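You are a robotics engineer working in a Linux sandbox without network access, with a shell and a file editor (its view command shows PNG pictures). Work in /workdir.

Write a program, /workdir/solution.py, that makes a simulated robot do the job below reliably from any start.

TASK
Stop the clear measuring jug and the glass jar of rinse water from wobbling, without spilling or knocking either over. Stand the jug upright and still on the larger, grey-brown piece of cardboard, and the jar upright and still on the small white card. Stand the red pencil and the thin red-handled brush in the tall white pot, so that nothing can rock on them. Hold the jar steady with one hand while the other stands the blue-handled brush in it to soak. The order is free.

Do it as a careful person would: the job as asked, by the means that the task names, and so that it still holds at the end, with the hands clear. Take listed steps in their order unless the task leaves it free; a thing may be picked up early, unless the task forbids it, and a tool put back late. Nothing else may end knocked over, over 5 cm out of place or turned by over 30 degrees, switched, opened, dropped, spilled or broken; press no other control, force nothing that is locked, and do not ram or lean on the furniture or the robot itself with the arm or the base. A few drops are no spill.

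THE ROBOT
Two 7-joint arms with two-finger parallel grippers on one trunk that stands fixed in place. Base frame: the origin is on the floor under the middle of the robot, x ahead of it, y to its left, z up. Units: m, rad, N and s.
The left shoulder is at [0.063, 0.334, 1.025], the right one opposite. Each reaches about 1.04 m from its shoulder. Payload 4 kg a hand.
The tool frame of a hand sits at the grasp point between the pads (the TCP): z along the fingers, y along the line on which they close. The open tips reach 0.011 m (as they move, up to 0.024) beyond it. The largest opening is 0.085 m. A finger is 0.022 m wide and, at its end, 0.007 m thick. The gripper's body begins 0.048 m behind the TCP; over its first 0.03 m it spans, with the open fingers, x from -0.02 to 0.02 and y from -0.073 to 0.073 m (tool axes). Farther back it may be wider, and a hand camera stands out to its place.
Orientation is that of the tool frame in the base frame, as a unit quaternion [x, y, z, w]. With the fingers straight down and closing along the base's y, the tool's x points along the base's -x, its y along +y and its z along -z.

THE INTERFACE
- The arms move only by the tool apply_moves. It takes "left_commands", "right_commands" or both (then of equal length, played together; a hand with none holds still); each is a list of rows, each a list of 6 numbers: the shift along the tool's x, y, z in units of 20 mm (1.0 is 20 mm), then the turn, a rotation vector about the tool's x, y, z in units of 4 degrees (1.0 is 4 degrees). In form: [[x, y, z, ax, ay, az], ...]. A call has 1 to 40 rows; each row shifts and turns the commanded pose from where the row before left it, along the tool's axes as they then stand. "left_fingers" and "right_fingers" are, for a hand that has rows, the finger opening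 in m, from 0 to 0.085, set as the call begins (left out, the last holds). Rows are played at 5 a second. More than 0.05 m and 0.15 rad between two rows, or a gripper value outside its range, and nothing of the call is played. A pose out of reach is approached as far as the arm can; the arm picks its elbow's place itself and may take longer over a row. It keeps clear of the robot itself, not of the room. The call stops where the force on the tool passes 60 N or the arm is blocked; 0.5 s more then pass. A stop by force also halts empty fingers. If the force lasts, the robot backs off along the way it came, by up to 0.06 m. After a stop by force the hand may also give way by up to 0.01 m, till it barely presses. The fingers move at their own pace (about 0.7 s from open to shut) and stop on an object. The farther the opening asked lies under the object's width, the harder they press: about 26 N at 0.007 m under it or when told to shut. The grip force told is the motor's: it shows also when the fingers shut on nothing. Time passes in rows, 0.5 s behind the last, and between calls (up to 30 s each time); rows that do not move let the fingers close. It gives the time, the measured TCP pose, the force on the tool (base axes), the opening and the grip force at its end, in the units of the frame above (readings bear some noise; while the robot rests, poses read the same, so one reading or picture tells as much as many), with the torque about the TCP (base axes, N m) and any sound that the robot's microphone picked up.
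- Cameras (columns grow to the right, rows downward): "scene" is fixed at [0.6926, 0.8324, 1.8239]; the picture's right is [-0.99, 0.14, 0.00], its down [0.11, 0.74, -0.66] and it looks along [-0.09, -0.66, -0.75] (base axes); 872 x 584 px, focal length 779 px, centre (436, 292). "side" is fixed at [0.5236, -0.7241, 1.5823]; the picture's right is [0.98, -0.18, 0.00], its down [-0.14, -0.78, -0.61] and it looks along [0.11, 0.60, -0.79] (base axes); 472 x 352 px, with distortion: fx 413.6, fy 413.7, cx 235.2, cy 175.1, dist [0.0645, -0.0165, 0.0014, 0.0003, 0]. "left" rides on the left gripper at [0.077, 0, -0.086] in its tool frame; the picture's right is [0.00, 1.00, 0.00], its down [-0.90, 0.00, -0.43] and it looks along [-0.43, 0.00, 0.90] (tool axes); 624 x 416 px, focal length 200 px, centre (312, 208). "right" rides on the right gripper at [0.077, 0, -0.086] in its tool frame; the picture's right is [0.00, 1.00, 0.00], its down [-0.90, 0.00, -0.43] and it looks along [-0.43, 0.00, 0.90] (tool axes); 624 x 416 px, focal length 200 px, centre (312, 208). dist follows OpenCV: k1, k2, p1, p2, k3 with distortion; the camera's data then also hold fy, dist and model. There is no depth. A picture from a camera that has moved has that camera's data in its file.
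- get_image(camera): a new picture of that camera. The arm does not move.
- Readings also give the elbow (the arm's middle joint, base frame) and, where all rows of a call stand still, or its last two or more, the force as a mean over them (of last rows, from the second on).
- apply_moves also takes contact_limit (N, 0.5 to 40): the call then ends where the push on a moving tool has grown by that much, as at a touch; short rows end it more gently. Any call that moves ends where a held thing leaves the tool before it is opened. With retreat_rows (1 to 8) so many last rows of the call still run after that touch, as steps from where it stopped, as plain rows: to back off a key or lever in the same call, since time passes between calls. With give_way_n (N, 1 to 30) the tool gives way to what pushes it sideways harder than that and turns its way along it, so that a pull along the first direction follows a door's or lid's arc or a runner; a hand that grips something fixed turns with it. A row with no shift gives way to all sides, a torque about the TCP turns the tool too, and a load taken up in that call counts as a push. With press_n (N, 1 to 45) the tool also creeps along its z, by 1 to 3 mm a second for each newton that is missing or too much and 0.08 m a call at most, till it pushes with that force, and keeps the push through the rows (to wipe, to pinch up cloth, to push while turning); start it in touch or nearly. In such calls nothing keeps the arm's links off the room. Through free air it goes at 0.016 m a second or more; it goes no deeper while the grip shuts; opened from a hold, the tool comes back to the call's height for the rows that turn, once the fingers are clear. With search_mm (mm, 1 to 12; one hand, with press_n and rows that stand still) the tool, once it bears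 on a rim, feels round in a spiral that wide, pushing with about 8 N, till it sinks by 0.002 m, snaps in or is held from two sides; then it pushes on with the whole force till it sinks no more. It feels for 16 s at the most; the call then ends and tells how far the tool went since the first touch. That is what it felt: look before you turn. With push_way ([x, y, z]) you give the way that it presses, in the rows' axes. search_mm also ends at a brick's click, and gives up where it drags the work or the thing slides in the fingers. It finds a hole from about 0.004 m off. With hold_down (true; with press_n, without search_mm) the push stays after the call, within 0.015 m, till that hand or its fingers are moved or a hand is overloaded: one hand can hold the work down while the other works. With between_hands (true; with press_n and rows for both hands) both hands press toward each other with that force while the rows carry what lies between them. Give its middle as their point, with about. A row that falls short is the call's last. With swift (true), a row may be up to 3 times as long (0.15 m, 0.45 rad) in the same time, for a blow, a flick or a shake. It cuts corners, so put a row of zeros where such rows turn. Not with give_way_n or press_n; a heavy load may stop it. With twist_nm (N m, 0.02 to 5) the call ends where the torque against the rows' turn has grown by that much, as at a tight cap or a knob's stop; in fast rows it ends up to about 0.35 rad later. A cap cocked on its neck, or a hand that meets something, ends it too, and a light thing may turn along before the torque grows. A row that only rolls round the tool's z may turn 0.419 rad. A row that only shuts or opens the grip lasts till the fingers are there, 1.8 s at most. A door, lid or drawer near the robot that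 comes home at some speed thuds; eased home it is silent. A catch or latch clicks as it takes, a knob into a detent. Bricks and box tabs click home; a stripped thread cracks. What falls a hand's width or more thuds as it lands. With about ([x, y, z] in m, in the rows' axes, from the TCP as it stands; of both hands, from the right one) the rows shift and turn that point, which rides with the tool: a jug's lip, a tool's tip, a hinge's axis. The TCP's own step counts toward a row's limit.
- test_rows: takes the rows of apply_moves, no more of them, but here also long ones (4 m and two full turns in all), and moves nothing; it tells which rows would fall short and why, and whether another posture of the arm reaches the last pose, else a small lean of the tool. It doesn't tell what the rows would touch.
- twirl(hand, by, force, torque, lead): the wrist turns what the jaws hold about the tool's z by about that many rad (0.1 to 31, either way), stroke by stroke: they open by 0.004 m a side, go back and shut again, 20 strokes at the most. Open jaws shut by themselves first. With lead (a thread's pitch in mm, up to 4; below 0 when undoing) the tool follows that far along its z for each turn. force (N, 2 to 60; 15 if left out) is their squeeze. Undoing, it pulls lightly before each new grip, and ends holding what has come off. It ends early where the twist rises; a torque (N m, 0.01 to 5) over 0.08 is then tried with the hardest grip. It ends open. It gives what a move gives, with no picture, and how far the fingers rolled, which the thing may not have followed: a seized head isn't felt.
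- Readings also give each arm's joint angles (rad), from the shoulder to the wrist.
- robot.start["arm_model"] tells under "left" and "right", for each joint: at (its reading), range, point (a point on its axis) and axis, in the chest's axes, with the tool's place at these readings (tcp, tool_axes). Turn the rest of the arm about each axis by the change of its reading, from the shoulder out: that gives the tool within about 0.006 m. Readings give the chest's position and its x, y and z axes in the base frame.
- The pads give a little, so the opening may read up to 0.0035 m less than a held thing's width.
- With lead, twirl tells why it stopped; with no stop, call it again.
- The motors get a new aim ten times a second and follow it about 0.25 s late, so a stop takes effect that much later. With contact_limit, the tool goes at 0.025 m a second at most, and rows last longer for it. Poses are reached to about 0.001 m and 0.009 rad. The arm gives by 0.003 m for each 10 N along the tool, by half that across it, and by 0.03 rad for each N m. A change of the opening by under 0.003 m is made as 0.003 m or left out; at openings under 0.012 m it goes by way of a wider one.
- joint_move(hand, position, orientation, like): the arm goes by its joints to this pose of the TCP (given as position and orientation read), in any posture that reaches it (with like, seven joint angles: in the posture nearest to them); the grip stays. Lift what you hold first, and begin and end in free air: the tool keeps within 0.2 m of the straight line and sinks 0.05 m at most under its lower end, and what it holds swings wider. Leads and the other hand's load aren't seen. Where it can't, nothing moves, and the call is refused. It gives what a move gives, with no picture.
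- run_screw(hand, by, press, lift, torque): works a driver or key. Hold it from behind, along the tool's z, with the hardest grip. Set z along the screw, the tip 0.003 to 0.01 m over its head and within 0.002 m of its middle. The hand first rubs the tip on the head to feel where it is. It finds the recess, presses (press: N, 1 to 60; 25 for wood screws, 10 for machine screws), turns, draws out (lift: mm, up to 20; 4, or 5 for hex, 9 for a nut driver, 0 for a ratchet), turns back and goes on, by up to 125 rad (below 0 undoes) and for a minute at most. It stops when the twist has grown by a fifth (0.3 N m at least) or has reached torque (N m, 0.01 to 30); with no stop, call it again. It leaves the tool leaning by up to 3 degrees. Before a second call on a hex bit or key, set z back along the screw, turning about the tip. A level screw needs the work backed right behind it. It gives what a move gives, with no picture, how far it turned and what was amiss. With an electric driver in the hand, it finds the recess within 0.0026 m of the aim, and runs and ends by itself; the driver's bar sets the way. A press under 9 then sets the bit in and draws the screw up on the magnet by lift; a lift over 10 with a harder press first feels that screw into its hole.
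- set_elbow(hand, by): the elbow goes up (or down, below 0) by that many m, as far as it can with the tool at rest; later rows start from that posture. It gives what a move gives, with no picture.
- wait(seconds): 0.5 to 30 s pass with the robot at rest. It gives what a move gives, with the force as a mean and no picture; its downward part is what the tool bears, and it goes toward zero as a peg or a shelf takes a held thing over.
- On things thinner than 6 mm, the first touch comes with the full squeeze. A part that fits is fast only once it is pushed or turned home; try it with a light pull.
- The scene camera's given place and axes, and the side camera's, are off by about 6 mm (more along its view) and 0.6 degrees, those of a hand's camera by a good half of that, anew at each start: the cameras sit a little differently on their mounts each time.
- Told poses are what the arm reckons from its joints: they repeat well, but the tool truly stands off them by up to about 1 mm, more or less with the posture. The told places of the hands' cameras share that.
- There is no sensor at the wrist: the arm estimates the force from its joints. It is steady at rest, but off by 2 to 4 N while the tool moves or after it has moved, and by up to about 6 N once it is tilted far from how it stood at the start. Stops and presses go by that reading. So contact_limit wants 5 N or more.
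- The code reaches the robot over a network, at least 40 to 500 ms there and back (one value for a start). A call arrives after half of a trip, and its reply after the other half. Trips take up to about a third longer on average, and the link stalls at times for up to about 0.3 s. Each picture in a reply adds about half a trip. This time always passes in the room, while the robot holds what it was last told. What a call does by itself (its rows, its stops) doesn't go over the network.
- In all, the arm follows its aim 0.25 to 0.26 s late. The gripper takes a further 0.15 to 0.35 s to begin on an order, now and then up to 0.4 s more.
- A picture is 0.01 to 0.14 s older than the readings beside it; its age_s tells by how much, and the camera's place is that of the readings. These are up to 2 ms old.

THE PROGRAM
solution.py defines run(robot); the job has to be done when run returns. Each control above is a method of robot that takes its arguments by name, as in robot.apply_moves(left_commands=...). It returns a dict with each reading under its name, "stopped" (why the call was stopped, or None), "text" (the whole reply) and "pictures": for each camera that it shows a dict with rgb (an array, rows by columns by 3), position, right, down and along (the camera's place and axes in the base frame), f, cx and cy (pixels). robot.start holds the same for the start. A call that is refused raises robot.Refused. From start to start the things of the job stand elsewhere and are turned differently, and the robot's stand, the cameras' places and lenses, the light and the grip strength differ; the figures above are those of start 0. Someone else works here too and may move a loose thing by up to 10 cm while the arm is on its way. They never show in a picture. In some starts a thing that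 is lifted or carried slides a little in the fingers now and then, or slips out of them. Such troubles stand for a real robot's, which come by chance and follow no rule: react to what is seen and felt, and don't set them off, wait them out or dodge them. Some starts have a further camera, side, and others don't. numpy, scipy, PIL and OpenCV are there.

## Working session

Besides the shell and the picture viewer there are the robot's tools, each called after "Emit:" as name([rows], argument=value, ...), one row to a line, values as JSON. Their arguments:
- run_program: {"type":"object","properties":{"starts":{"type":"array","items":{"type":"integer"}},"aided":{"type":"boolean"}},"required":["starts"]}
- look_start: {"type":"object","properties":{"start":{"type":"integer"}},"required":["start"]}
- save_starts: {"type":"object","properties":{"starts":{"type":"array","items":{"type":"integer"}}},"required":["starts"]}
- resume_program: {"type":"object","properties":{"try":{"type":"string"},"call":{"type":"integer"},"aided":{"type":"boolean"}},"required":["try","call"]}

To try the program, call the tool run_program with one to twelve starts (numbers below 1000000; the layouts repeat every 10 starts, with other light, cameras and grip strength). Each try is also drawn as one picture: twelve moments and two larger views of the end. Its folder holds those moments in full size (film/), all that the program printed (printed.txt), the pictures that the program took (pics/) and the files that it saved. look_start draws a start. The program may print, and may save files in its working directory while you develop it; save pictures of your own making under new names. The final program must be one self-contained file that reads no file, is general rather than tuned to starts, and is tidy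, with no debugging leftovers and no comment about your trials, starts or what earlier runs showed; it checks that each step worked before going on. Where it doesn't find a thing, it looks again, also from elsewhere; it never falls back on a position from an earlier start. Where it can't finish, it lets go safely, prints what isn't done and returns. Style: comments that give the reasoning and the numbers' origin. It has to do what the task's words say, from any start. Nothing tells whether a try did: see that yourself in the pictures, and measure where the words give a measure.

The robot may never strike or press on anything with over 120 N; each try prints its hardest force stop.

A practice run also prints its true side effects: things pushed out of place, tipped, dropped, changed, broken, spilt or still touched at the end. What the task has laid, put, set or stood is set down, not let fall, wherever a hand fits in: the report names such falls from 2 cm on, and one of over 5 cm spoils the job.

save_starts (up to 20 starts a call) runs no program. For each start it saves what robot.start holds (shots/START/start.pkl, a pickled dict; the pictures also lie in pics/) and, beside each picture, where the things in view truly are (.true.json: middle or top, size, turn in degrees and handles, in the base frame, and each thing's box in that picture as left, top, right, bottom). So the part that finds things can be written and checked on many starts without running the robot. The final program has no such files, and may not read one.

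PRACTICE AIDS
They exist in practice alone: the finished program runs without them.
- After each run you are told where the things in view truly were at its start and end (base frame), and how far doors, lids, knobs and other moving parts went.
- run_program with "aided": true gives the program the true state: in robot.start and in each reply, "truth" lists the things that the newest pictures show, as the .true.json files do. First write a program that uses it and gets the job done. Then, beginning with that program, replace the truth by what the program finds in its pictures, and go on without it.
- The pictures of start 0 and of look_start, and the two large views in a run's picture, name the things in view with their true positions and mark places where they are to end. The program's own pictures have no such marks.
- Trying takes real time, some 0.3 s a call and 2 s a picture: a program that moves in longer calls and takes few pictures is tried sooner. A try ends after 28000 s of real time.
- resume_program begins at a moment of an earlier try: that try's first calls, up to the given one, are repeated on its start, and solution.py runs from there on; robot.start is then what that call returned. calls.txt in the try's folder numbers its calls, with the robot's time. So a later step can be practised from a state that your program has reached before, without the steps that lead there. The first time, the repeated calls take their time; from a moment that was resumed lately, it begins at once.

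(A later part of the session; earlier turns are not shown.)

```bash
cd /workdir && cat src/a_head.py src/b_arm.py src/c_view.py
```

```text
"""Steady the jug and the jar, put the pencil and the thin brush away, soak the blue brush."""
import contextlib
import copy
import functools
import itertools
from collections import namedtuple

import cv2
import numpy as np
from scipy import ndimage
from scipy.optimize import least_squares
from scipy.sparse.csgraph import dijkstra
from scipy.spatial import Delaunay, cKDTree
from scipy.spatial.transform import Rotation

UP = np.array([0.0, 0.0, 1.0])


class Setback(Exception):
    """A step did not work out; the scene has to be looked at afresh."""


class NoWay(Setback):
    """An arm can't get to a posture. Nothing has been touched, so another may be tried."""


# ---------------------------------------------------------------- geometry
# A pose is a 4 x 4 matrix in the base frame. Lengths are in m, angles in degrees unless
# they are joint angles or rotation vectors.

def unit(v):
    return v / np.linalg.norm(v, axis=-1, keepdims=True)


def heading(degrees):
    """The level unit vector(s) at that angle from the base's x."""
    a = np.radians(degrees)
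    return np.stack([np.cos(a), np.sin(a), np.zeros_like(a)], axis=-1)


def bearing(v):
    return np.degrees(np.arctan2(v[1], v[0]))


def angle_between(a, b):
    return np.degrees(np.arccos(np.clip(unit(a) @ unit(b), -1, 1)))


def pose(position, rotation=np.eye(3)):
    T = np.eye(4)
    T[:3, :3], T[:3, 3] = rotation, position
    return T


def frame(position, x, z):
    """The pose with this z axis whose x axis is as near to x as can be."""
    z = unit(z)
    y = unit(np.cross(z, x))
    return pose(position, np.column_stack([np.cross(y, z), y, z]))


def aimed(position, azimuth, pitch):
    """A tool pose with the camera uppermost and the fingers pitched that far below level."""
    h, p = heading(azimuth), np.radians(pitch)
    return frame(position, h * np.sin(p) + UP * np.cos(p), h * np.cos(p) - UP * np.sin(p))


def shifted(T, by):
    return pose(T[:3, 3] + by, T[:3, :3])


def backed(T, distance):
    """The tool pose drawn back along its fingers."""
    return shifted(T, -distance * T[:3, 2])


def transform(T, points):
    """Points (n, 3) taken through one pose or through a stack of them."""
    return points @ np.swapaxes(T[..., :3, :3], -1, -2) + T[..., None, :3, 3]


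def blend(A, B, share):
    """The pose that share of the way from A to B; A and B may be stacks."""
    turn = Rotation.from_matrix(np.swapaxes(A[..., :3, :3], -1, -2) @ B[..., :3, :3]).as_rotvec()
    T = A + share * (B - A)
    T[..., :3, :3] = A[..., :3, :3] @ Rotation.from_rotvec(share * turn).as_matrix()
    return T


def gap(A, B):
    """Distance (m) and turn (rad) between two poses."""
    return (np.linalg.norm(A[:3, 3] - B[:3, 3]),
            Rotation.from_matrix(A[:3, :3].T @ B[:3, :3]).magnitude())


def ring(radius, height, count=36):
    return heading(np.arange(count) * 360 / count) * radius + UP * height


def tube(foot, rim, height):
    """Points about 12 mm apart on the wall and the floor of a round vessel."""
    wall = [ring(foot + share * (rim - foot), share * height, int(2 * np.pi * rim / 0.012))
            for share in np.linspace(0, 1, 2 + int(height / 0.012))]
    return np.vstack(wall + [ring(foot / 2, 0, 8), np.zeros((1, 3))])


# ---------------------------------------------------------------- the arms

OPEN = 0.085
LINK_RADIUS = 0.052
# Elbow up and the camera facing away from the shoulder: the middle of every joint's range.
REST = np.array([0.0, 0.6, 0.0, 1.5, 0.0, 0.8, 0.0])


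def finger_reach(opening):
    """How far the tips stand beyond the TCP. They swing on 57 mm links, from 11 mm when
    open to 24 mm when shut."""
    return 0.024 - 0.057 * (1 - np.sqrt(1 - (opening / 0.114 - 0.087) ** 2))


def hand_balls(opening):
    """Balls (x, y, z, radius in the tool frame) round the hand as one hand's camera shows
    the other. The first four are the finger pads."""
    y, z = opening / 2, finger_reach(opening)
    paired = [(0, y + 0.005, z - 0.011, 0.011), (0, y + 0.006, z - 0.028, 0.012),
              (0, y + 0.016, z - 0.052, 0.019), (0, 0.050 + y / 5, -0.078, 0.019),
              (0, 0.018, -0.074, 0.024), (0.058, 0.028, -0.158, 0.024)]
    balls = [(x, side * y, z, r) for x, y, z, r in paired for side in (1, -1)]
    balls += [(0.084, 0, -0.104, 0.022), (0.055, 0, -0.125, 0.02), (-0.036, 0, -0.106, 0.028)]
    balls += [(0, 0, z, 0.042) for z in np.arange(-0.12, -0.33, -0.04)]
    return np.array(balls)


class Arm:
    """One arm: its readings, its kinematic model and its moves."""

    def __init__(self, robot, name, readings):
        self.robot, self.name, self.readings = robot, name, readings
        self.side = 1 if name == "left" else -1
        model, chest = robot.start["arm_model"][name], np.array(robot.start["chest position"])
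        self.zero = np.array(model["at"])
        self.low, self.high = np.array(model["range"]).T
        self.points, self.axes = np.array(model["point"]) + chest, unit(np.array(model["axis"]))
        axes = np.array(model["tool_axes"])
        self.tool_at_zero = frame(np.array(model["tcp"]) + chest, axes[0], axes[2])
        self.held, self.hold = None, None   # the thing in the hand, and its pose in the tool frame

    @property
    def joints(self):
        return np.array(self.readings[self.name + "_joint angles"])

    @property
    def pose(self):
        turn = Rotation.from_quat(self.readings[self.name + "_orientation"])
        return pose(self.readings[self.name + "_position"], turn.as_matrix())

    @property
    def opening(self):
        return self.readings[self.name + "_width"]

    # -- model; q is a stack (n, 7) of postures

    def forward(self, q):
        """Tool poses, and the point and axis of every joint."""
        R, t = np.tile(np.eye(3), (len(q), 1, 1)), np.zeros((len(q), 3))
        points, axes = [], []
        for i in range(7):
            points.append(R @ self.points[i] + t)
            axes.append(R @ self.axes[i])
            R = R @ Rotation.from_rotvec((q[:, i, None] - self.zero[i]) * self.axes[i]).as_matrix()
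            t = points[-1] - R @ self.points[i]
        T = np.tile(np.eye(4), (len(q), 1, 1))
        T[:, :3, :3], T[:, :3, 3] = R, t
        return T @ self.tool_at_zero, np.stack(points, 1), np.stack(axes, 1)

    def solve(self, targets, q, steps, rest=None):
        """Damped least squares from q to the target poses, the spare joint drawn towards
        rest. Gives the postures and what they miss by (m; a turn counts on a 0.3 m lever)."""
        for step in range(steps):
            T, points, axes = self.forward(q)
            turn = Rotation.from_matrix(targets[:, :3, :3] @ np.swapaxes(T[:, :3, :3], 1, 2))
            error = np.hstack([targets[:, :3, 3] - T[:, :3, 3], 0.3 * turn.as_rotvec()])
            Jt = np.concatenate([np.cross(axes, T[:, None, :3, 3] - points), 0.3 * axes], axis=2)
            J = np.swapaxes(Jt, 1, 2)
            pull = 0.2 * (rest - q) if rest is not None and step < steps - 8 else np.zeros_like(q)
            wanted = error[..., None] - J @ pull[..., None]
            dq = pull + (Jt @ np.linalg.solve(J @ Jt + 1e-4 * np.eye(6), wanted))[..., 0]
            dq /= np.maximum(1, np.abs(dq).max(axis=1, keepdims=True) / 0.3)
            q = np.clip(q + dq, self.low, self.high)
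        return q, np.linalg.norm(error, axis=1)

    def links(self, q):
        """Centres (n, 14, 3) of balls along the forearm and the upper arm."""
        points, share = self.forward(q)[1], np.linspace(0, 1, 7)[:, None]
        return np.concatenate([points[:, None, a] * (1 - share) + points[:, None, b] * share
                               for a, b in ((5, 3), (3, 1))], axis=1)

    def balls(self, q):
        """Centres and radii of balls round the whole arm in one posture."""
        hand = hand_balls(self.opening)
        return (np.vstack([transform(self.forward(q[None])[0][0], hand[:, :3]), self.links(q[None])[0]]),
                np.r_[hand[:, 3], np.full(14, LINK_RADIUS)])

    # -- moves

    def note(self, reply):
        self.readings.update(reply)
        return reply["stopped"]

    def rows(self, target, shares):
        """Rows that pass these shares of the straight way to the target."""
        poses = [blend(self.pose, target, share) for share in shares]
        steps = [np.linalg.inv(a) @ b for a, b in zip(poses, poses[1:])]
        return [(s[:3, 3] / 0.02).tolist()
                + (Rotation.from_matrix(s[:3, :3]).as_rotvec(degrees=True) / 4).tolist() for s in steps]

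    def row_count(self, target, speed):
        distance, turn = gap(self.pose, target)
        return int(np.clip(np.ceil(5 * max(distance, 0.2 * turn) / speed), 2, 40))   # 5 rows a second

    def play(self, rows, **options):
        return self.note(self.robot.apply_moves(**{self.name + "_commands": rows}, **options))

    def move(self, target, speed=0.08):
        """A straight move through free air. It starts and ends softly, so that water stays calm."""
        shares = (1 - np.cos(np.linspace(0, np.pi, self.row_count(target, speed) + 1))) / 2
        stopped = self.play(self.rows(target, shares))
        distance, turn = gap(self.pose, target)
        if stopped or distance > 0.008 or turn > 0.05:
            raise Setback(f"the {self.name} hand did not get there: {stopped or 'out of reach'}")

    def feel(self, target, speed=0.025, force=7.0):
        """A slow straight move that ends at a touch; tells whether it did. The force reading
        wanders by up to 6 N on the move, so a lower limit would stop it in free air."""
        shares = np.linspace(0, 1, self.row_count(target, speed) + 1)
        return bool(self.play(self.rows(target, shares), contact_limit=force))

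    def fingers(self, opening):
        """Set the opening and wait the 1.5 s that the slowest gripper takes."""
        self.play([[0.0] * 6] * 6, **{self.name + "_fingers": float(opening)})
        return self.opening

    def swing(self, q, longest=1.2):
        """Go to a posture by the joints, in legs so short that each is a plain joint move."""
        legs = int(np.ceil(np.abs(q - self.joints).max() / longest))
        for via in np.linspace(self.joints, q, legs + 1)[1:]:
            T = self.forward(via[None])[0][0]
            try:
                stopped = self.note(self.robot.joint_move(
                    hand=self.name, position=T[:3, 3].tolist(), like=via.tolist(),
                    orientation=Rotation.from_matrix(T[:3, :3]).as_quat().tolist()))
            except self.robot.Refused as refusal:
                if longest < 0.5:
                    raise NoWay(f"the {self.name} arm refuses its way: {refusal}") from None
                return self.swing(q, longest / 3)
            if stopped:
                raise Setback(f"the {self.name} arm did not get there: {stopped}")

# ---------------------------------------------------------------- pictures

# Channels of a View. Logarithms of colour ratios stay the same in light and in shade.
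PALE, RED, DARK, SEEN = range(4)
# The part of the table that the arms can reach, in x and y.
AREA = np.array([[0.28, 1.10], [-0.64, 0.64]])


def sample(image, pixels):
    """The image read between its pixels, at positions (..., 2)."""
    flat = np.clip(pixels.reshape(-1, 2), -1, 4000).astype(np.float32)
    padded = np.pad(flat, ((0, -len(flat) % 1024), (0, 0))).reshape(-1, 1024, 2)   # remap wants 2-D
    values = cv2.remap(image, padded, None, cv2.INTER_LINEAR, borderMode=cv2.BORDER_REPLICATE)
    return values.reshape(-1, *image.shape[2:])[:len(flat)].reshape(pixels.shape[:-1] + image.shape[2:])


def project(camera, points):
    """The pixel positions of points (..., 3)."""
    axes = np.float32([camera["right"], camera["down"], camera["along"]])
    local = (points.reshape(-1, 3).astype(np.float32) - np.float32(camera["position"])) @ axes.T
    scale = np.float32(camera["f"]) / np.maximum(local[:, 2:], np.float32(1e-3))
    centre = np.float32([camera["cx"] - 0.5, camera["cy"] - 0.5])   # counted from pixel middles
    return (local[:, :2] * scale + centre).reshape(points.shape[:-1] + (2,))


def blur(image, sigma):
    return cv2.GaussianBlur(image, (0, 0), sigma)


def grid(*axes):
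    return np.stack(np.meshgrid(*axes, indexing="ij"), axis=-1)


def plane(height, pitch):
    """Points (rows, columns, 3) of a level plane over the AREA."""
    return grid(np.arange(*AREA[0], pitch), np.arange(*AREA[1], pitch), [height])[:, :, 0]


def climb(score, start, steps, rounds=4):
    """The best of score (rows of parameters -> values) near start, by a pattern search whose
    steps halve. A parameter with no step stays as it is."""
    best, steps = np.array(start, float), np.array(steps, float)
    moves = np.array(list(itertools.product(*[(0, -1, 1) if s else (0,) for s in steps])))
    moves = moves[np.abs(moves).sum(axis=1) <= 2]
    for _ in range(rounds):
        for _ in range(12):
            values = score(best + moves * steps)
            if values.argmax() == 0:
                break
            best = best + moves[values.argmax()] * steps
        steps /= 2
    return best, float(values.max())


class View:
    """A hand camera's picture, as channels that tell the things from the yellow wood."""

    def __init__(self, picture, hand, tool, balls):
        """balls: centres and radii round the camera's own hand, and round the other arm."""
        self.picture, self.hand, self.tool, self.balls = picture, hand, tool, balls
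        r, g, b = np.moveaxis(np.log(blur(picture["rgb"].astype(np.float32), 0.7) + 8), 2, 0)
        self.image = np.dstack([b - (r + g) / 2, r - g, -(r + g + b) / 3, np.ones_like(r)])

    def mounted(self, error):
        """Correct the camera for how it sits on its mount (shift and turn in the tool frame),
        and mark what the robot hides."""
        told, R = self.picture, self.tool[:3, :3]
        turn = Rotation.from_rotvec(R @ error[3:])
        self.position = told["position"] + R @ error[:3]
        self.camera = c = dict(told, position=self.position,
                               **{k: turn.apply(told[k]) for k in ("right", "down", "along")})
        down, right = np.indices(self.image.shape[:2], np.float32)[..., None] + 0.5
        rays = unit(c["f"] * c["along"] + (right - c["cx"]) * c["right"] + (down - c["cy"]) * c["down"])
        own, other = (self.covered(rays.astype(np.float32), *balls) for balls in self.balls)
        palm = down[..., 0] - c["cy"] > 0.58 * c["f"]   # begins 30 degrees below the camera's axis
        hidden = np.maximum.accumulate(own, axis=0) | palm | other   # the hand fills all below its outline
        self.image[..., SEEN] = ndimage.binary_erosion(~hidden, iterations=3)
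        return self

    def covered(self, rays, centres, radii):
        to = centres - self.position
        distance = np.linalg.norm(to, axis=1)
        apart = distance > radii + 0.02   # leaves out the camera's own housing
        return (rays @ np.float32(to[apart].T) > np.sqrt(distance[apart] ** 2 - radii[apart] ** 2)).any(axis=2)

    def unmasked(self):
        """For a vessel in the camera's own hand, which stands in front of the fingers."""
        view = copy.copy(self)
        view.image = np.dstack([self.image[..., :SEEN], np.ones_like(self.image[..., SEEN])])
        return view

    def at(self, points):
        """The channels (..., 4) where the points show."""
        return sample(self.image, project(self.camera, points))


def shift_from_fingers(views):
    """How far a hand's camera sits from its told place. The open pads (as pictured: 19 mm
    wide, 8 mm thick) are colourless against the wood in the mean of its pictures, and their
    outline stands where the camera's true place puts it."""
    rgb = np.mean([view.picture["rgb"] for view in views], axis=0).astype(np.float32)
    yellow = blur(rgb[..., :2].mean(axis=2) - rgb[..., 2], 0.7)
    x, y, z = 0.0095, OPEN / 2, finger_reach(OPEN)
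    corners = np.array([(x, y + 0.008, z - 0.005), (x, y + 0.008, z), (x, y, z), (-x, y, z), (-x, y, z - 0.033)])
    share = np.linspace(0.15, 0.85, 8)[:, None]
    edge = np.vstack([a + share * (b - a) for a, b in zip(corners, corners[1:])])
    outward = np.repeat([(0, 1, 0), (0, 0, 1), (0, -1, 0), (0, -1, 0)], len(share), axis=0) * 0.0007
    edge, outward = (np.vstack([v, v * (1, -1, 1)]) for v in (edge, outward))

    def contrast(shifts):
        outer, inner = (sample(yellow, project(views[0].picture, transform(views[0].tool, side - shifts[:, None])))
                        for side in (edge + outward, edge - outward))
        return np.tanh((outer - inner) / 40).mean(axis=1)

    shifts = grid(*[np.arange(-0.012, 0.0121, 0.0008)] * 3).reshape(-1, 3)   # over three times the told error
    return climb(contrast, shifts[contrast(shifts).argmax()], [0.0004] * 3)[0]


def grain_matches(views, table):
    """Rows (view, view, point, point): where two views put the same scratch or spot of the
    table top, found by tracking between their maps of that plane."""
    pitch, window = 0.0015, (25, 25)
    points, maps, matches = plane(table, pitch), [], []
    for view in views:
        channels = view.at(points)
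        detail = channels[..., DARK] - blur(channels[..., DARK], 4)
        detail /= np.sqrt(blur(detail ** 2, 6) + 1e-4)
        maps.append((np.uint8(np.clip(128 + 40 * detail, 0, 255)),
                     cv2.erode(np.uint8(channels[..., SEEN] > 0.99), np.ones(window))))
    for (i, (first, seen_first)), (j, (second, seen_second)) in itertools.combinations(enumerate(maps), 2):
        spots = cv2.goodFeaturesToTrack(first, 150, 0.05, 15, mask=seen_first & seen_second, blockSize=11)
        if spots is None:
            continue
        tracked = cv2.calcOpticalFlowPyrLK(first, second, spots, None, winSize=window, maxLevel=1)[0]
        for a, b in zip(spots[:, 0], tracked[:, 0]):
            if np.abs(a - b).max() < 10 and cv2.matchTemplate(
                    cv2.getRectSubPix(first, window, a), cv2.getRectSubPix(second, window, b),
                    cv2.TM_CCOEFF_NORMED)[0, 0] > 0.7:
                matches.append([i, j] + [c for p in (a, b) for c in (*(AREA[:, 0] + p[::-1] * pitch), table)])
    return np.array(matches)


def calibrate(views):
    """The mounting error of each hand's camera and the height of the table, such that all
    views agree on the table top and the fingers stay where they are seen."""
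    hands = ("left", "right")
    shifts = np.array([shift_from_fingers([v for v in views if v.hand == hand]) for hand in hands])
    hand = np.array([hands.index(view.hand) for view in views])
    tools = np.array([view.tool[:3, :3] for view in views])
    for view, h in zip(views, hand):
        view.mounted(np.r_[shifts[h], 0, 0, 0])
    places = np.array([view.position for view in views])
    desk = 0.75   # the usual height of a desk; only where the search begins
    matches = grain_matches(views, desk)
    to_fingertips = np.array([-0.068, 0, 0.097])   # from the camera, in the tool frame

    def residuals(mm):
        change, table = mm[:12].reshape(2, 6) / 1000, desk + mm[12] / 1000
        hits = []
        for k, point in ((matches[:, 0].astype(int), matches[:, 2:5]), (matches[:, 1].astype(int), matches[:, 5:])):
            shift, turn = (np.einsum("nij,nj->ni", tools[k], c[hand[k]]) for c in (change[:, :3], change[:, 3:]))
            origin, ray = places[k] + shift, point - places[k]
            ray = ray + np.cross(turn, ray)
            hits.append(origin[:, :2] + ray[:, :2] * (table - origin[:, 2:]) / ray[:, 2:])
        fingers = change[:, :3] + np.cross(change[:, 3:], to_fingertips)
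        # The fingers' outline is as sure as some thirty matches.
        return 1000 * np.r_[(hits[0] - hits[1]).ravel(), np.tile(fingers.ravel(), 30)]

    mm = least_squares(residuals, np.zeros(13), loss="cauchy", f_scale=0.5).x
    errors = mm[:12].reshape(2, 6) / 1000 + np.pad(shifts, ((0, 0), (0, 3)))
    return dict(zip(hands, errors)), desk + mm[12] / 1000


class Template:
    """A thing's outline in its own frame, as parts (points, normals, channel, contrast, width).
    Without a width a part is an edge, and the channel is higher by about the contrast behind
    it than before it. With one it is a line that stands out so against both sides. The absent
    parts count against the thing where they show."""

    def __init__(self, *parts, absent=()):
        rows = np.float32([(*point, *(side * normal), channel, sign * contrast, width, sign)
                           for sign, group in ((1, parts), (-1, absent))
                           for points, normals, channel, contrast, width in group
                           for side in ((1, -1) if width else (1,))
                           for point, normal in zip(points, np.broadcast_to(normals, np.shape(points)))])
        self.points, self.normals, self.channel = rows[:, :3], rows[:, 3:6], rows[:, 6].astype(int)
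        self.contrast, self.width, self.due = rows[:, 7], rows[:, 8:9], rows[:, 9] > 0

    def beyond(self, x):
        """The part of the outline that lies beyond this x."""
        part = Template.__new__(Template)
        part.__dict__ = {name: value[self.points[:, 0] > x] for name, value in vars(self).items()}
        return part

    def fit(self, views, poses, spread=0.0):
        """For a stack of poses, how well the views bear the outline out: about 0.75 if all of
        it shows as due, 0 by chance. The channels are read spread away from each edge, which
        is the misplacement that is put up with, and never less than 1.2 mm or 1.5 pixels."""
        poses, index = np.float32(poses), np.arange(len(self.points))
        marks = transform(poses, self.points[::len(index) // 4])
        total, weight = np.zeros((2, len(poses), len(index)), np.float32)
        for view in views:
            shown = view.at(marks)[..., SEEN].any(axis=1)
            if not shown.any():
                continue
            pixel = np.linalg.norm(marks[shown].mean(axis=1) - view.position, axis=1) / view.camera["f"]
            step = np.float32(max(spread, 0.0012, 1.5 * np.median(pixel)))
            inner = view.at(transform(poses[shown], self.points - self.normals * step * (self.width == 0)))
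            outer = view.at(transform(poses[shown], self.points + self.normals * (step + self.width / 2)))
            rise = (inner[:, index, self.channel] - outer[:, index, self.channel]) / self.contrast
            # Near views count for more; a strong edge counts little more than a due one.
            seen = inner[..., SEEN] * outer[..., SEEN] / pixel[:, None] ** 2
            total[shown] += seen * rise / (0.3 + np.abs(rise))
            weight[shown] += seen
        # What no view shows is given part of the benefit of the doubt.
        return (total / (weight + 1)).sum(axis=1) / np.where(weight > 0, 1, 0.35)[:, self.due].sum(axis=1)
```

```bash
cd /workdir && cat src/d_things.py src/e_clutter.py src/f_space.py
```

```text
# ---------------------------------------------------------------- the things
# Sizes and contrasts are as measured in calibrated close pictures of each thing.
# A thing's place is a row: x, y, height of its lowest point, yaw, lean to x, lean to y.

def circle(radius, height, channel, contrast, width=0.0, count=36):
    return ring(radius, height, count), ring(1, 0, count), channel, contrast, width


def segment(start, end, count, normal, channel, contrast, width=0.0):
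    return np.linspace(start, end, count), np.array(normal, float), channel, contrast, width


def offsets(x=(0,), y=(0,), height=(0,), yaw=(0,), lean_x=(0,), lean_y=(0,)):
    return grid(x, y, height, yaw, lean_x, lean_y).reshape(-1, 6).astype(float)


def nudges(shifts, shift, leans=0, lean=0):
    """That many steps of shift and of lean to every side."""
    shifts, leans = np.arange(-shifts, shifts + 1) * shift, np.arange(-leans, leans + 1) * lean
    return offsets(shifts, shifts, lean_x=leans, lean_y=leans)


class Kind:
    """How one thing looks and how it is searched for. The search begins on a grid of that
    pitch; each stage (template, spread, offsets, keep) tries the offsets on the places that
    the stage before has kept, and the best are then refined with those steps. The body is
    points on the thing; sure is the score above which it counts as found."""

    def __init__(self, name, body, outline, sure, pitch, stages, steps, foot=0.0):
        self.name, self.body, self.outline, self.sure, self.foot = name, body, outline, sure, foot
        self.pitch, self.stages, self.steps = pitch, stages, steps

    def poses(self, places):
        lean = np.radians(np.column_stack([-places[:, 5], places[:, 4], np.zeros(len(places))]))
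        T = np.tile(np.eye(4), (len(places), 1, 1))
        T[:, :3, :3] = (Rotation.from_rotvec(lean) * Rotation.from_rotvec(np.radians(places[:, 3:4]) * UP)).as_matrix()
        T[:, :3, 3] = places[:, :3] + self.foot * np.sin(np.linalg.norm(lean, axis=1))[:, None] * UP
        return T

    def pose(self, place):
        return self.poses(place[None])[0]

    def fit(self, template, views, places, spread=0.0):
        return np.concatenate([template.fit(views, self.poses(part), spread)
                               for part in np.array_split(places, 1 + len(places) // 5000)])

    def refine(self, views, place):
        for spread in (0.003, 0.0):
            place, score = climb(lambda p: self.fit(self.outline, views, p, spread), place, self.steps)
        return place, score

    def settle(self, views, place):
        """The last step of the search."""
        return self.refine(views, place)

    def search(self, views, table, area=AREA):
        """Likely places in the area with their scores, the best first."""
        places = offsets(np.arange(*area[0], self.pitch), np.arange(*area[1], self.pitch), [table])
        for template, spread, tries, keep in self.stages:
            places = (places[:, None] + tries).reshape(-1, 6)
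            scores = self.fit(template, views, places, spread)
            order = np.argsort(-scores)
            # Only the best of each small cell is kept, so that one false blob can't fill the list.
            cells = np.round(places[order, :2] / (4 * self.pitch))
            places = places[order[np.sort(np.unique(cells, axis=0, return_index=True)[1])[:keep]]]
        return sorted((self.settle(views, place) for place in places), key=lambda found: -found[1])

    def match(self, template, view, poses, spread):
        return template.fit([view], poses, spread)

    def best_pose(self, template, views, poses, tries, steps, doubt=0.0):
        """The best pose of a family, and its score. poses turns rows of parameters into poses,
        the best of the tries are refined, and doubt is taken off for each unit of a parameter."""
        def score(rows, spread=0.0):
            fits = [self.match(template, view, poses(rows), spread) for view in views]
            return np.mean(fits, axis=0) - (np.abs(rows) * doubt).sum(axis=1)

        best, value = max((climb(score, row, steps) for row in tries[np.argsort(-score(tries, 0.002))[:5]]),
                          key=lambda found: found[1])
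        return poses(best[None])[0], value

    def in_hand(self, view, tool, hold):
        """The thing's pose in the tool frame, and its score. Between flat pads it can only
        slide and swivel in their plane; a little shift across allows for the camera's error."""
        def poses(rows):
            T = np.tile(np.eye(4), (len(rows), 1, 1))
            T[:, :3, :3] = Rotation.from_rotvec(np.radians(rows[:, 3:]) * (0, 1, 0)).as_matrix()
            T[:, :3, 3] = rows[:, :3]
            return tool @ T @ hold

        slides = np.arange(-0.028, 0.029, 0.004)
        tries = grid(slides, (-0.002, 0, 0.002), slides, np.arange(-30, 30.1, 1.5)).reshape(-1, 4)
        T, score = self.best_pose(self.outline, [view], poses, tries, [0.002, 0.001, 0.002, 0.7], (1.5, 10, 1.5, 0.003))
        return np.linalg.inv(tool) @ T, score


def sheet(name, length, width, contrast):
    """A flat card: paler than the wood along all four sides."""
    def sides(count):
        x, y, z = length / 2, width / 2, 0.001
        return Template(*[part for s in (1, -1) for part in (
            segment((-0.9 * x, s * y, z), (0.9 * x, s * y, z), count, (0, s, 0), PALE, contrast),
            segment((s * x, -0.85 * y, z), (s * x, 0.85 * y, z), count, (s, 0, 0), PALE, contrast))])

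    blob = Template(circle(0.55 * length, 0, PALE, contrast, count=12))
    body = grid(np.linspace(-length, length, 9) / 2, np.linspace(-width, width, 6) / 2, [0.0]).reshape(-1, 3)
    return Kind(name, body, sides(10), 0.52, 0.006,
                [(blob, 0.3 * length, offsets(), 80),
                 (sides(4), 0.007, offsets(*[np.arange(-2, 3) * 0.007] * 2, yaw=np.arange(0, 180, 10)), 3)],
                [0.003, 0.003, 0, 3, 0, 0])


class Stick(Kind):
    """A pencil or brush. Its x runs from the end that goes down into the pot or jar, at 0, to
    its length. Bands are (from, to, width, channel, contrast); the longest is the handle."""

    def __init__(self, name, length, thickness, bands):
        self.length, self.thickness = length, thickness
        parts = []
        for start, end, width, channel, contrast in bands:
            count = max(3, int((end - start) / 0.007))
            parts.append(segment((start + 0.003, 0, 0), (end - 0.003, 0, 0), count, (0, 1, 0), channel, contrast, width))
            parts += [segment((x, -0.001, 0), (x, 0.001, 0), 3, (s, 0, 0), channel, contrast)
                      for x, s in ((start, -1), (end, 1))]
        start, end, width, channel, contrast = max(bands, key=lambda band: band[1] - band[0])
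        spot = Template((np.zeros((4, 3)), heading(np.arange(0, 180, 45)), channel, contrast, width))
        line = Template(segment((-0.04, 0, 0), (0.04, 0, 0), 8, (0, 1, 0), channel, contrast, width))
        outline = Template(*parts, absent=[   # the handle must not run on beyond the ends
            segment((x + s * 0.004, 0, 0), (x + s * 0.03, 0, 0), 5, (0, 1, 0), channel, contrast, width)
            for x, s in ((0, -1), (length, 1))])
        super().__init__(name, np.linspace((0, 0, 0), (length, 0, 0), 24), outline, 0.52, 0.0025,
                         [(spot, 0.003, offsets(), 150), (line, 0.003, offsets(yaw=np.arange(0, 180, 3)), 12)],
                         [0.0015, 0.0015, 0, 1, 0, 0])

    def search(self, views, table, area=AREA):
        return super().search(views, table + self.thickness / 2, area)

    def settle(self, views, place):
        """The place is somewhere along the stick, either way round: slide to where the bands fit."""
        tries = np.array([place + np.r_[-slide * heading(place[3] + turn), turn, 0, 0]
                          for turn in (-2, 0, 2, 178, 180, 182) for slide in np.arange(-0.01, self.length, 0.003)])
        return self.refine(views, tries[self.fit(self.outline, views, tries, 0.003).argmax()])

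    def match(self, template, view, poses, spread):
        """A stick that is off the table shows its sides square to the line of sight."""
        facing = poses.copy()
        facing[:, :3, 1] = unit(np.cross(view.position - poses[:, :3, 3], poses[:, :3, 0]))
        return template.fit([view], facing, spread)

    def standing(self, views, centre, mouth):
        """Pose and score of the stick in a vessel: it rests on the rim at some bearing, with
        its foot anywhere on the floor."""
        def poses(rows):
            T = np.tile(np.eye(4), (len(rows), 1, 1))
            T[:, :3, 3] = centre + np.column_stack([rows[:, 1:], np.full(len(rows), mouth.floor)])
            rim = centre + UP * mouth.height + heading(rows[:, 0]) * (mouth.radius - self.thickness / 2)
            T[:, :3, 0] = unit(rim - T[:, :3, 3])
            return T

        across = np.linspace(-mouth.radius, mouth.radius, 9)
        tries = grid(np.arange(0, 360, 6.0), across, across).reshape(-1, 3)
        tries = tries[np.hypot(tries[:, 1], tries[:, 2]) <= mouth.radius]
        return self.best_pose(self.outline.beyond(mouth.height - mouth.floor), views, poses, tries, [3, 0.003, 0.003])


CARDBOARD = sheet("cardboard", 0.150, 0.090, 0.15)
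CARD = sheet("white card", 0.110, 0.070, 0.35)

# The pencil goes in eraser first and the thin brush handle first, which spares point and hairs.
PENCIL = Stick("pencil", 0.172, 0.0075, [(0.0, 0.022, 0.007, PALE, 0.2), (0.022, 0.156, 0.007, RED, 0.25)])
THIN_BRUSH = Stick("thin brush", 0.189, 0.006, [(0.0, 0.137, 0.005, RED, 0.3), (0.137, 0.169, 0.005, PALE, 0.2),
                                                (0.169, 0.187, 0.003, DARK, 0.3)])
BLUE_BRUSH = Stick("blue brush", 0.253, 0.008, [(0.0, 0.032, 0.010, RED, -0.3), (0.032, 0.048, 0.008, PALE, 0.2),
                                                (0.048, 0.253, 0.007, PALE, 0.5)])

POT_RADIUS, POT_HEIGHT = 0.030, 0.125
POT_OUTLINE = Template(circle(POT_RADIUS + 0.001, POT_HEIGHT, PALE, 0.3), circle(0.0255, POT_HEIGHT, DARK, 0.4),
                       circle(0.029, POT_HEIGHT, DARK, -0.3, 0.003, count=18))
POT = Kind("pot", tube(POT_RADIUS, POT_RADIUS, POT_HEIGHT), POT_OUTLINE, 0.42, 0.004,
           [(POT_OUTLINE, 0.004, offsets(), 4)], [0.002, 0.002, 0, 0, 0, 0])

# The jar shows by the dark ring of its lip and by its dark green water, 45 mm deep.
JAR_RADIUS, JAR_HEIGHT = 0.032, 0.085
JAR_WATER = circle(0.0305, 0.038, RED, -0.15, count=18)
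JAR_OUTLINE = Template(circle(0.028, JAR_HEIGHT - 0.001, DARK, 0.3, 0.002), JAR_WATER,
                       circle(0.0295, 0.045, DARK, 0.3, count=18))
JAR = Kind("jar", tube(JAR_RADIUS, JAR_RADIUS, JAR_HEIGHT), JAR_OUTLINE, 0.42, 0.004,
           [(Template(JAR_WATER), 0.005, offsets(), 12), (JAR_OUTLINE, 0.0, nudges(4, 0.002), 4)],
           [0.002, 0.002, 0, 0, 0, 0], foot=JAR_RADIUS)

# The jug is nearly invisible, but its bottom, rim and handle are a little less yellow than
# the wood behind them, and on the cardboard its bottom is brighter. Its x points to the spout.
JUG_FOOT, JUG_RIM, JUG_HEIGHT = 0.049, 0.059, 0.145
JUG_BOTTOM = circle(JUG_FOOT, 0.004, PALE, 0.1), circle(JUG_FOOT - 0.001, 0.004, DARK, -0.1, count=12)
OUTWARD = ring(1, 0, 48)
SPOUT = 0.012 * np.clip(1 - np.abs((np.arange(48) * 7.5 + 180) % 360 - 180) / 40, 0, 1)[:, None] ** 1.5
JUG_LIP = (JUG_RIM + SPOUT) * OUTWARD + UP * JUG_HEIGHT
JUG_OUTLINE = Template(
    *JUG_BOTTOM, (JUG_LIP[::2], OUTWARD[::2], PALE, 0.05, 0.002), (JUG_LIP + 0.0015 * OUTWARD, OUTWARD, PALE, 0.05, 0.0),
    *[segment((-0.066, s * 0.0105, 0.14), (-0.088, s * 0.0105, 0.14), 8, (0, s, 0), PALE, 0.08) for s in (1, -1)])
JUG_ROUND = Template(*JUG_BOTTOM, circle(JUG_RIM + 0.0015, JUG_HEIGHT, PALE, 0.05),
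                     circle(JUG_RIM, JUG_HEIGHT, PALE, 0.05, 0.002, count=18))
JUG_HANDLE = grid([-0.08, -0.1], [-0.01, 0.01], np.linspace(0.03, JUG_HEIGHT, 9)).reshape(-1, 3)
JUG = Kind("jug", np.vstack([tube(JUG_FOOT, JUG_RIM, JUG_HEIGHT), JUG_HANDLE]), JUG_OUTLINE, 0.36, 0.005,
           [(Template(JUG_BOTTOM[0]), 0.005, offsets(), 150), (JUG_ROUND, 0.004, nudges(0, 0, 3, 3), 20),
            (JUG_ROUND, 0.0, nudges(2, 0.002, 1, 1.5), 8), (JUG_OUTLINE, 0.0, offsets(yaw=np.arange(0, 360, 4)), 3)],
           [0.002, 0.002, 0, 4, 1, 1], foot=JUG_FOOT)

# Small glasses are no part of the job, but stand in the way and show no silhouette.
GLASS_OUTLINE = Template(circle(0.020, 0.050, DARK, 0.25, 0.002, count=24), circle(0.017, 0.004, PALE, 0.1, count=12))
GLASS = Kind("glass", tube(0.022, 0.022, 0.05), GLASS_OUTLINE, 0.36, 0.003,
             [(GLASS_OUTLINE, 0.0, offsets(), 10)], [0.0015, 0.0015, 0, 0, 0, 0])

THINGS = (JUG, JAR, POT, CARDBOARD, CARD, BLUE_BRUSH, THIN_BRUSH, PENCIL)
Mouth = namedtuple("Mouth", "radius height floor")
MOUTHS = {POT: Mouth(0.026, POT_HEIGHT, 0.006), JAR: Mouth(0.026, JAR_HEIGHT, 0.005)}
BASES = {JUG: CARDBOARD, JAR: CARD}
HOMES = {THIN_BRUSH: POT, PENCIL: POT, BLUE_BRUSH: JAR}   # the long brush last: it stands out far
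GOALS = {**BASES, **HOMES}


def silhouettes(view, points):
    """For a map of the table's plane: where the view shows it, and where it shows something
    other than wood. The wood's own paleness, which sheen and shade change slowly, is what is
    left when all that is narrower than 0.24 m has been wiped out."""
    channels = view.at(points)
    seen = channels[..., SEEN] > 0.99
    pale, red = (np.where(seen, channels[..., c] - np.median(channels[seen, c]), 0) for c in (PALE, RED))
    odd = (pale - ndimage.grey_opening(blur(pale, 1), size=61) > 0.13) | (np.abs(red) > 0.12)
    return np.dstack([seen, ndimage.binary_dilation(ndimage.binary_closing(odd, iterations=2)) & seen])


def find_clutter(views, table, known):
    """Points in whatever stands on the table besides the known points. Space is free where
    the views look through it onto wood."""
    pitch = 0.004
    points = plane(table, pitch)
    feet = points[::2, ::2].reshape(-1, 3)
    footprints = cKDTree(known[:, :2])
    feet = feet[footprints.query(feet[:, :2])[0] > 0.02]
    voxels = feet[:, None] + np.arange(0.004, 0.25, 0.008)[:, None] * UP
    votes = 0
    for view in views:
        eye = view.position
        behind = eye[:2] + (voxels[..., :2] - eye[:2]) * (eye[2] - table) / (eye[2] - voxels[..., 2:])
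        maps = np.pad(np.float32(silhouettes(view, points)), ((1, 1), (1, 1), (0, 0)))
        votes = votes + (sample(maps, ((behind - AREA[:, 0]) / pitch + 1)[..., ::-1]) > 0.5)
    looks, hits = np.moveaxis(votes, 2, 0)
    # One view in five may be wrong, and nothing floats.
    solid = np.logical_and.accumulate((hits >= 2) & (hits >= 0.8 * looks), axis=1)
    glasses = [GLASS.body + place[:3] for place, score in GLASS.search(views, table)
               if score > GLASS.sure and footprints.query(place[:2])[0] > 0.015]
    return np.vstack([voxels[solid]] + glasses)


# ---------------------------------------------------------------- planning

WRIST = 0.31    # from the TCP back to the wrist joint, by the arm model
ROOMY = 0.03    # a gap that is wide enough for all errors of sight and of the arm together
NO_LOAD = np.zeros((0, 3))

# A way to do something: its cost, the tool poses that straight moves pass, and points on
# what the hand carries (in the tool frame). A cost of 1 is as bad as brushing past a thing.
Option = namedtuple("Option", "cost path load", defaults=[NO_LOAD])
Plan = namedtuple("Plan", "cost arm path posture")


def load_points(kind, hold):
    return transform(hold, kind.body[::1 + len(kind.body) // 40])


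class Space:
    """The free space round one arm."""

    def __init__(self, arm, obstacles, table):
        self.arm, self.tree, self.table = arm, cKDTree(obstacles), table

    def gaps(self, centres, radii):
        return np.minimum(self.tree.query(centres, distance_upper_bound=0.1)[0], 0.1) - radii

    def hand_gaps(self, tools, opening, load, working):
        """The least gap round hand and load at each tool pose. At work, the pads and the load
        are meant to come down to the table. The trunk and the arms' bases stand at x < 0.12."""
        balls = hand_balls(opening)
        hand, load = transform(tools, balls[:, :3]), transform(tools, load)
        over_table = hand[..., 2] - balls[:, 3] - self.table + working * 0.04 * (np.arange(len(balls)) < 4)
        return np.concatenate([self.gaps(hand, balls[:, 3]), over_table, hand[..., 0] - balls[:, 3] - 0.12,
                               self.gaps(load, 0.0), load[..., 2] - self.table + working * 0.04], axis=-1).min(axis=-1)

    def link_gaps(self, q):
        """The least gap round the arm in each posture. A mast stands between the shoulders."""
        centres = self.arm.links(q)
        to_mast = np.hypot(centres[..., 0] - 0.03, centres[..., 1]) - 0.06
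        return np.min([self.gaps(centres, 0.0), centres[..., 2] - self.table, to_mast], axis=(0, 2)) - LINK_RADIUS

    def choose(self, options, opening, stay=False):
        """The Plan for the best option that the arm can follow without touching anything, or
        None. With stay, the arm begins from the posture that it has."""
        arm = self.arm
        costs, paths, loads = (np.array(column) for column in zip(*options))
        spans = np.linalg.norm(paths[..., :3, 3] - WRIST * paths[..., :3, 2] - arm.points[1], axis=2)
        # Beyond 0.73 m the arm is straight; under 0.28 m it folds onto itself.
        index = np.flatnonzero((spans.max(axis=1) < 0.728) & (spans.min(axis=1) > 0.28))
        if not len(index):
            return None
        poses = [paths[index, 0]]
        for a, b in zip(paths[index].swapaxes(0, 1), paths[index].swapaxes(0, 1)[1:]):
            count = int(np.ceil(np.linalg.norm(a[:, :3, 3] - b[:, :3, 3], axis=1).max() / 0.025 + 0.5))
            poses += [blend(a, b, step / count) for step in range(1, count + 1)]
        poses = np.array(poses)
        gaps = self.hand_gaps(poses, opening, loads[index], True)
        gaps[0] = np.minimum(gaps[0], self.hand_gaps(poses[0], arm.opening, NO_LOAD, True))   # as it arrives
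        costs = costs[index] + tightness(gaps) + 10 * np.maximum(spans[index].max(axis=1) - 0.69, 0)

        # The best are tried from postures with the wrist bent either way and rolled three ways.
        seeds = [arm.joints] if stay else [REST + (0, 0, 0, 0, 0, bend, roll) for bend in (0, -1.6) for roll in (-2, 0, 2)]
        tried = np.repeat(np.argsort(costs)[:60], len(seeds))
        seeds = np.tile(seeds, (len(tried) // len(seeds), 1))
        first, miss = arm.solve(poses[0, tried], seeds, 40, None if stay else seeds)
        track = [first]
        for targets in poses[1:, tried]:
            q, error = arm.solve(targets, track[-1], 5)
            track, miss = track + [q], np.maximum(miss, error)
        track = np.array(track)
        to_limit = np.minimum(track - arm.low, arm.high - track).min(axis=(0, 2))
        link_gaps = self.link_gaps(track.reshape(-1, 7)).reshape(track.shape[:2])
        costs = (costs[tried] + tightness(link_gaps) + 2 * np.maximum(0.3 - to_limit, 0)
                 + 0.1 * np.ptp(track, axis=0).max(axis=1) + 0.05 * np.abs(first - REST).max(axis=1)
                 + 0.01 * np.abs(first - arm.joints).sum(axis=1))
        costs[(miss > 0.002) | (to_limit < 0.05)] = np.inf
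        best = costs.argmin()
        if np.isfinite(costs[best]):
            return Plan(costs[best], arm, list(paths[index[tried[best]]]), first[best])

    def route(self, goal):
        """Postures that lead to the goal by straight joint moves: the shortest free way through
        postures with the hand lifted over the direct way, and others scattered round them."""
        arm = self.arm
        load = load_points(arm.held, arm.hold) if arm.held else NO_LOAD

        def gaps(q):
            return np.minimum(self.hand_gaps(arm.forward(q)[0], arm.opening, load, False), self.link_gaps(q))

        @functools.cache
        def is_free(i, j):
            q = np.linspace(nodes[i], nodes[j], 3 + int(np.abs(nodes[i] - nodes[j]).max() / 0.05))
            # Near an end it may be as tight as that end is.
            away = np.abs(q[:, None] - ends).max(axis=2)
            return (gaps(q) >= np.minimum(ROOMY, (end_gaps - 0.003 + 0.05 * away).min(axis=1))).all()

        ends = np.array([arm.joints, goal])
        end_gaps, direct = gaps(ends), np.linspace(*ends, 5)
        lifts = [(0, 0, 0.06), (0, 0, 0.14), (0, 0, 0.25), (0, 0.15 * arm.side, 0.15), (0.15, 0, 0.15), (-0.1, 0, 0.15)]
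        targets = np.array([shifted(T, lift) for T in arm.forward(direct)[0] for lift in lifts])
        nodes = arm.solve(targets, np.repeat(direct, len(lifts), axis=0), 25)[0]
        scattered = nodes + np.random.default_rng(0).normal(0, 0.25, (2, *nodes.shape))
        nodes = np.vstack([nodes, *np.clip(scattered, arm.low + 0.1, arm.high - 0.1)])
        nodes = np.vstack([ends, nodes[gaps(nodes) > ROOMY]])
        lengths = 0.5 + np.linalg.norm(nodes[:, None] - nodes, axis=2)
        while True:   # legs are only checked once they lie on the shortest way that is left
            total, before = dijkstra(lengths, directed=False, indices=1, return_predecessors=True)
            if not np.isfinite(total[0]):
                raise NoWay(f"the {arm.name} arm has no free way")
            way = [0]
            while way[-1] != 1:
                way.append(before[way[-1]])
            barred = [leg for leg in zip(way, way[1:]) if not is_free(*sorted(leg))]
            if not barred:
                return nodes[way[1:]]
            for i, j in barred:
                lengths[i, j] = lengths[j, i] = 0


def tightness(gaps):
    """The cost of the gaps (steps, n) along each of n ways."""
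    short = np.clip(1 - gaps / ROOMY, 0, None) ** 2
    return np.where(gaps.min(axis=0) > 0, short.max(axis=0) + short.mean(axis=0), np.inf)
```

```bash
cd /workdir && cat src/g_room.py
```

```text
# ---------------------------------------------------------------- the room

BALL = unit(np.array([p for p in itertools.product((-1.0, 0.0, 1.0), repeat=3) if any(p)]))
# Where a hand looks from to see its half of the table: x, y to its own side, z and pitch.
# The hands stay above 1.03 m, well over anything that stands on a desk.
LOOKOUTS = np.array([(0.42, 0.40, 1.12, 75), (0.50, 0.13, 1.06, 80), (0.76, 0.13, 1.06, 65), (0.68, 0.38, 1.06, 75)])
PARKED = (0.36, 0.56, 1.14, 75)   # out of the other arm's way
WATCH = 0.14   # how far round its last place a thing is searched for; it is moved by up to 0.1


def station_pose(arm, station):
    x, y, z, pitch = station
    return aimed([x, y * arm.side, z], 0, pitch)


class Room:
    """What the robot knows of its surroundings, and how it finds out more."""

    def __init__(self, robot):
        self.robot, self.readings = robot, dict(robot.start)
        self.arms = [Arm(robot, name, self.readings) for name in ("left", "right")]
        self.mounts, self.table = None, 0.75   # until calibrate has measured both
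        self.poses = {}     # of the things that have been found and are not in a hand
        self.places = {}    # of those among them that rest on the table
        self.clutter = NO_LOAD
        self.surveys = 0

    def other(self, arm):
        return self.arms[arm is self.arms[0]]

    def is_home(self, stick):
        return stick in self.poses and stick not in self.places

    def points(self, kind):
        return transform(self.poses[kind], kind.body)

    def middle(self, kind):
        return self.points(kind).mean(axis=0)

    def put(self, kind, place):
        self.places[kind], self.poses[kind] = place, kind.pose(place)

    def forget(self, kind):
        self.poses.pop(kind, None)
        self.places.pop(kind, None)

    # -- moving about

    def space(self, arm, ignore=None, other_postures=None):
        """The space left by the other arm and by all but the ignored thing. Flat things and
        lying sticks, all under 12 mm, count as table."""
        other = self.other(arm)
        centres, radii = map(np.concatenate, zip(*map(other.balls, other_postures or [other.joints])))
        clutter = self.clutter
        if ignore in self.poses and len(clutter):   # what seems to touch a thing is blur of the outline
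            clutter = clutter[cKDTree(self.points(ignore)).query(clutter)[0] > 0.012]
        points = [clutter, (centres[:, None] + radii[:, None, None] * BALL).reshape(-1, 3)]
        points += [self.points(kind) for kind in self.poses if kind is not ignore]
        if other.held:
            points.append(transform(other.pose @ other.hold, other.held.body))
        points = np.vstack(points)
        return Space(arm, points[points[:, 2] > self.table + 0.012], self.table)

    def plan(self, what, options, opening, arms, ignore=None, stay=False):
        """The best Plan. arms gives for each arm that may be used what it costs to use it."""
        plans = [self.space(arm, ignore).choose(options, opening, stay) for arm in arms if options]
        if not any(plans):
            raise Setback(f"there is no room to {what}")
        return min(filter(None, plans), key=lambda plan: plan.cost + arms[plan.arm])

    def travel(self, arm, posture):
        for via in self.space(arm).route(posture):
            arm.swing(via)

    def reach(self, what, options, opening, arms, ignore=None):
        """Bring an arm to the start of the best option that it has a way to. Gives the Plan."""
        for _ in range(4):
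            plan = self.plan(what, options, opening, arms, ignore)
            try:
                self.travel(plan.arm, plan.posture)
                return plan
            except NoWay:
                options = [o for o in options if np.dot(gap(o.path[0], plan.path[0]), (10, 1)) > 0.4]
        raise Setback(f"there is no way to {what}")

    def go(self, arm, station):
        T = station_pose(arm, station)
        if gap(arm.pose, T)[0] > 0.01:
            self.travel(arm, arm.solve(T[None], REST[None], 50, REST)[0][0])

    def park(self):
        """Both arms to their sides. The higher hand goes first, unless the other bars its way."""
        first, second = sorted(self.arms, key=lambda arm: -arm.pose[2, 3])
        with contextlib.suppress(NoWay):
            self.go(first, PARKED)
        self.go(second, PARKED)
        self.go(first, PARKED)

    # -- looking

    def view(self, arm, picture):
        hand, other = hand_balls(arm.opening), self.other(arm)
        balls = (transform(arm.pose, hand[:, :3]), hand[:, 3]), other.balls(other.joints)
        view = View(picture, arm.name, arm.pose, balls)
        return view.mounted(self.mounts[arm.name]) if self.mounts else view

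    def look(self, arm):
        reply = self.robot.get_image(camera=arm.name)
        self.readings.update(reply)
        return self.view(arm, reply["pictures"][arm.name])

    def look_at(self, arm, point, pitches, cost):
        """Bring the camera to a free place 0.3 m from the point, and take a picture; cost rates
        the level direction of the look. The point then lies 10 degrees off the fingers'
        direction, clear of the fingers and of the picture's border."""
        options = []
        for azimuth, pitch in itertools.product(range(0, 360, 15), pitches):
            T = aimed(point, azimuth, pitch)
            to_point = np.array([0.077, 0, -0.086]) + 0.3 * np.array([-0.17, 0, 0.98])   # by way of the camera
            options.append(Option(cost(heading(azimuth)), [shifted(T, -T[:3, :3] @ to_point)]))
        self.reach("look", options, OPEN, {arm: 0})
        return self.look(arm)

    def spot(self, kind, views, reach=WATCH):
        """Search the views for a thing on the table, within reach of where it was last or, with
        no reach, all over. Tells whether it was found."""
        area = self.middle(kind)[:2, None] + (-reach, reach) if reach else AREA
        found = [(score, place) for place, score in kind.search(views, self.table, area)
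                 if not self.mistaken(kind, views, place)]
        if kind in self.places:
            place, score = kind.refine(views, self.places[kind])
            found.append((score + 0.08, place))   # most things stay where they are
        score, place = max(found, key=lambda pair: pair[0], default=(0, None))
        if score > kind.sure:
            self.put(kind, place)
        return score > kind.sure

    def mistaken(self, kind, views, place):
        """The pencil and the thin brush look alike, but for the brush's long head."""
        if kind not in (PENCIL, THIN_BRUSH):
            return False
        brush = THIN_BRUSH.settle(views, place)[0]
        has_head = THIN_BRUSH.fit(THIN_BRUSH.outline.beyond(0.163), views, brush[None])[0] > 0.45
        middle = transform(kind.pose(place), kind.body).mean(axis=0)
        on_brush = THIN_BRUSH in self.places and np.linalg.norm(self.middle(THIN_BRUSH) - middle) < 0.02
        return not has_head if kind is THIN_BRUSH else has_head or on_brush

    def spot_at_home(self, stick, views):
        """Search the views for a stick that stands in its vessel. Tells whether it was found."""
        vessel = HOMES[stick]
        T, score = stick.standing(views, self.poses[vessel][:3, 3], MOUTHS[vessel])
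        if score > 0.4:
            self.forget(stick)
            self.poses[stick] = T
        return score > 0.4

    def inspect(self, kind, test, arm=None):
        """Look closely at where a thing is thought to be, from up to three sides, until the
        views pass the test. Tells whether they did."""
        point, views = self.middle(kind) + 0.04 * UP, []
        if arm is None:
            self.park()
            arm = self.arms[int(point[1] < 0)]
        ahead = bearing(point - arm.points[1])
        for side in (0, 60, -60):
            views.append(self.look_at(arm, point, (70, 55), lambda way: 1 - way @ heading(ahead + side)))
            if test(views):
                return True
        return False

    def find(self, kind):
        """Look closely for a thing that the survey has not shown on the table: in its vessel,
        and round where it was last."""
        vessel = HOMES.get(kind)
        if self.surveys > 1 and vessel in self.poses and self.inspect(vessel, lambda views: self.spot_at_home(kind, views)):
            return
        if not (kind in self.poses and self.inspect(kind, lambda views: self.spot(kind, views))):
            self.forget(kind)

    def survey(self):
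        """Look over the whole table with both hands, each time from other places, and find
        everything afresh."""
        views = [] if self.mounts else [self.view(arm, self.robot.start["pictures"][arm.name]) for arm in self.arms]
        aside = np.r_[0.05 * heading(140.0 * self.surveys), 0] * (self.surveys > 0)
        self.surveys += 1
        self.park()
        for arm in self.arms:
            for lookout in LOOKOUTS + aside:
                self.go(arm, lookout)
                views.append(self.look(arm))
            self.go(arm, PARKED)
        if not self.mounts:
            self.mounts, self.table = calibrate(views)
            for view in views:
                view.mounted(self.mounts[view.hand])
        missing = [kind for kind in THINGS if not self.spot(kind, views, None)]
        known = [self.points(kind) for kind in self.poses if kind not in missing or self.is_home(kind)]
        self.clutter = find_clutter(views, self.table, np.vstack(known + [np.zeros((1, 3))]))
        for kind in missing:
            self.find(kind)
        self.park()
```

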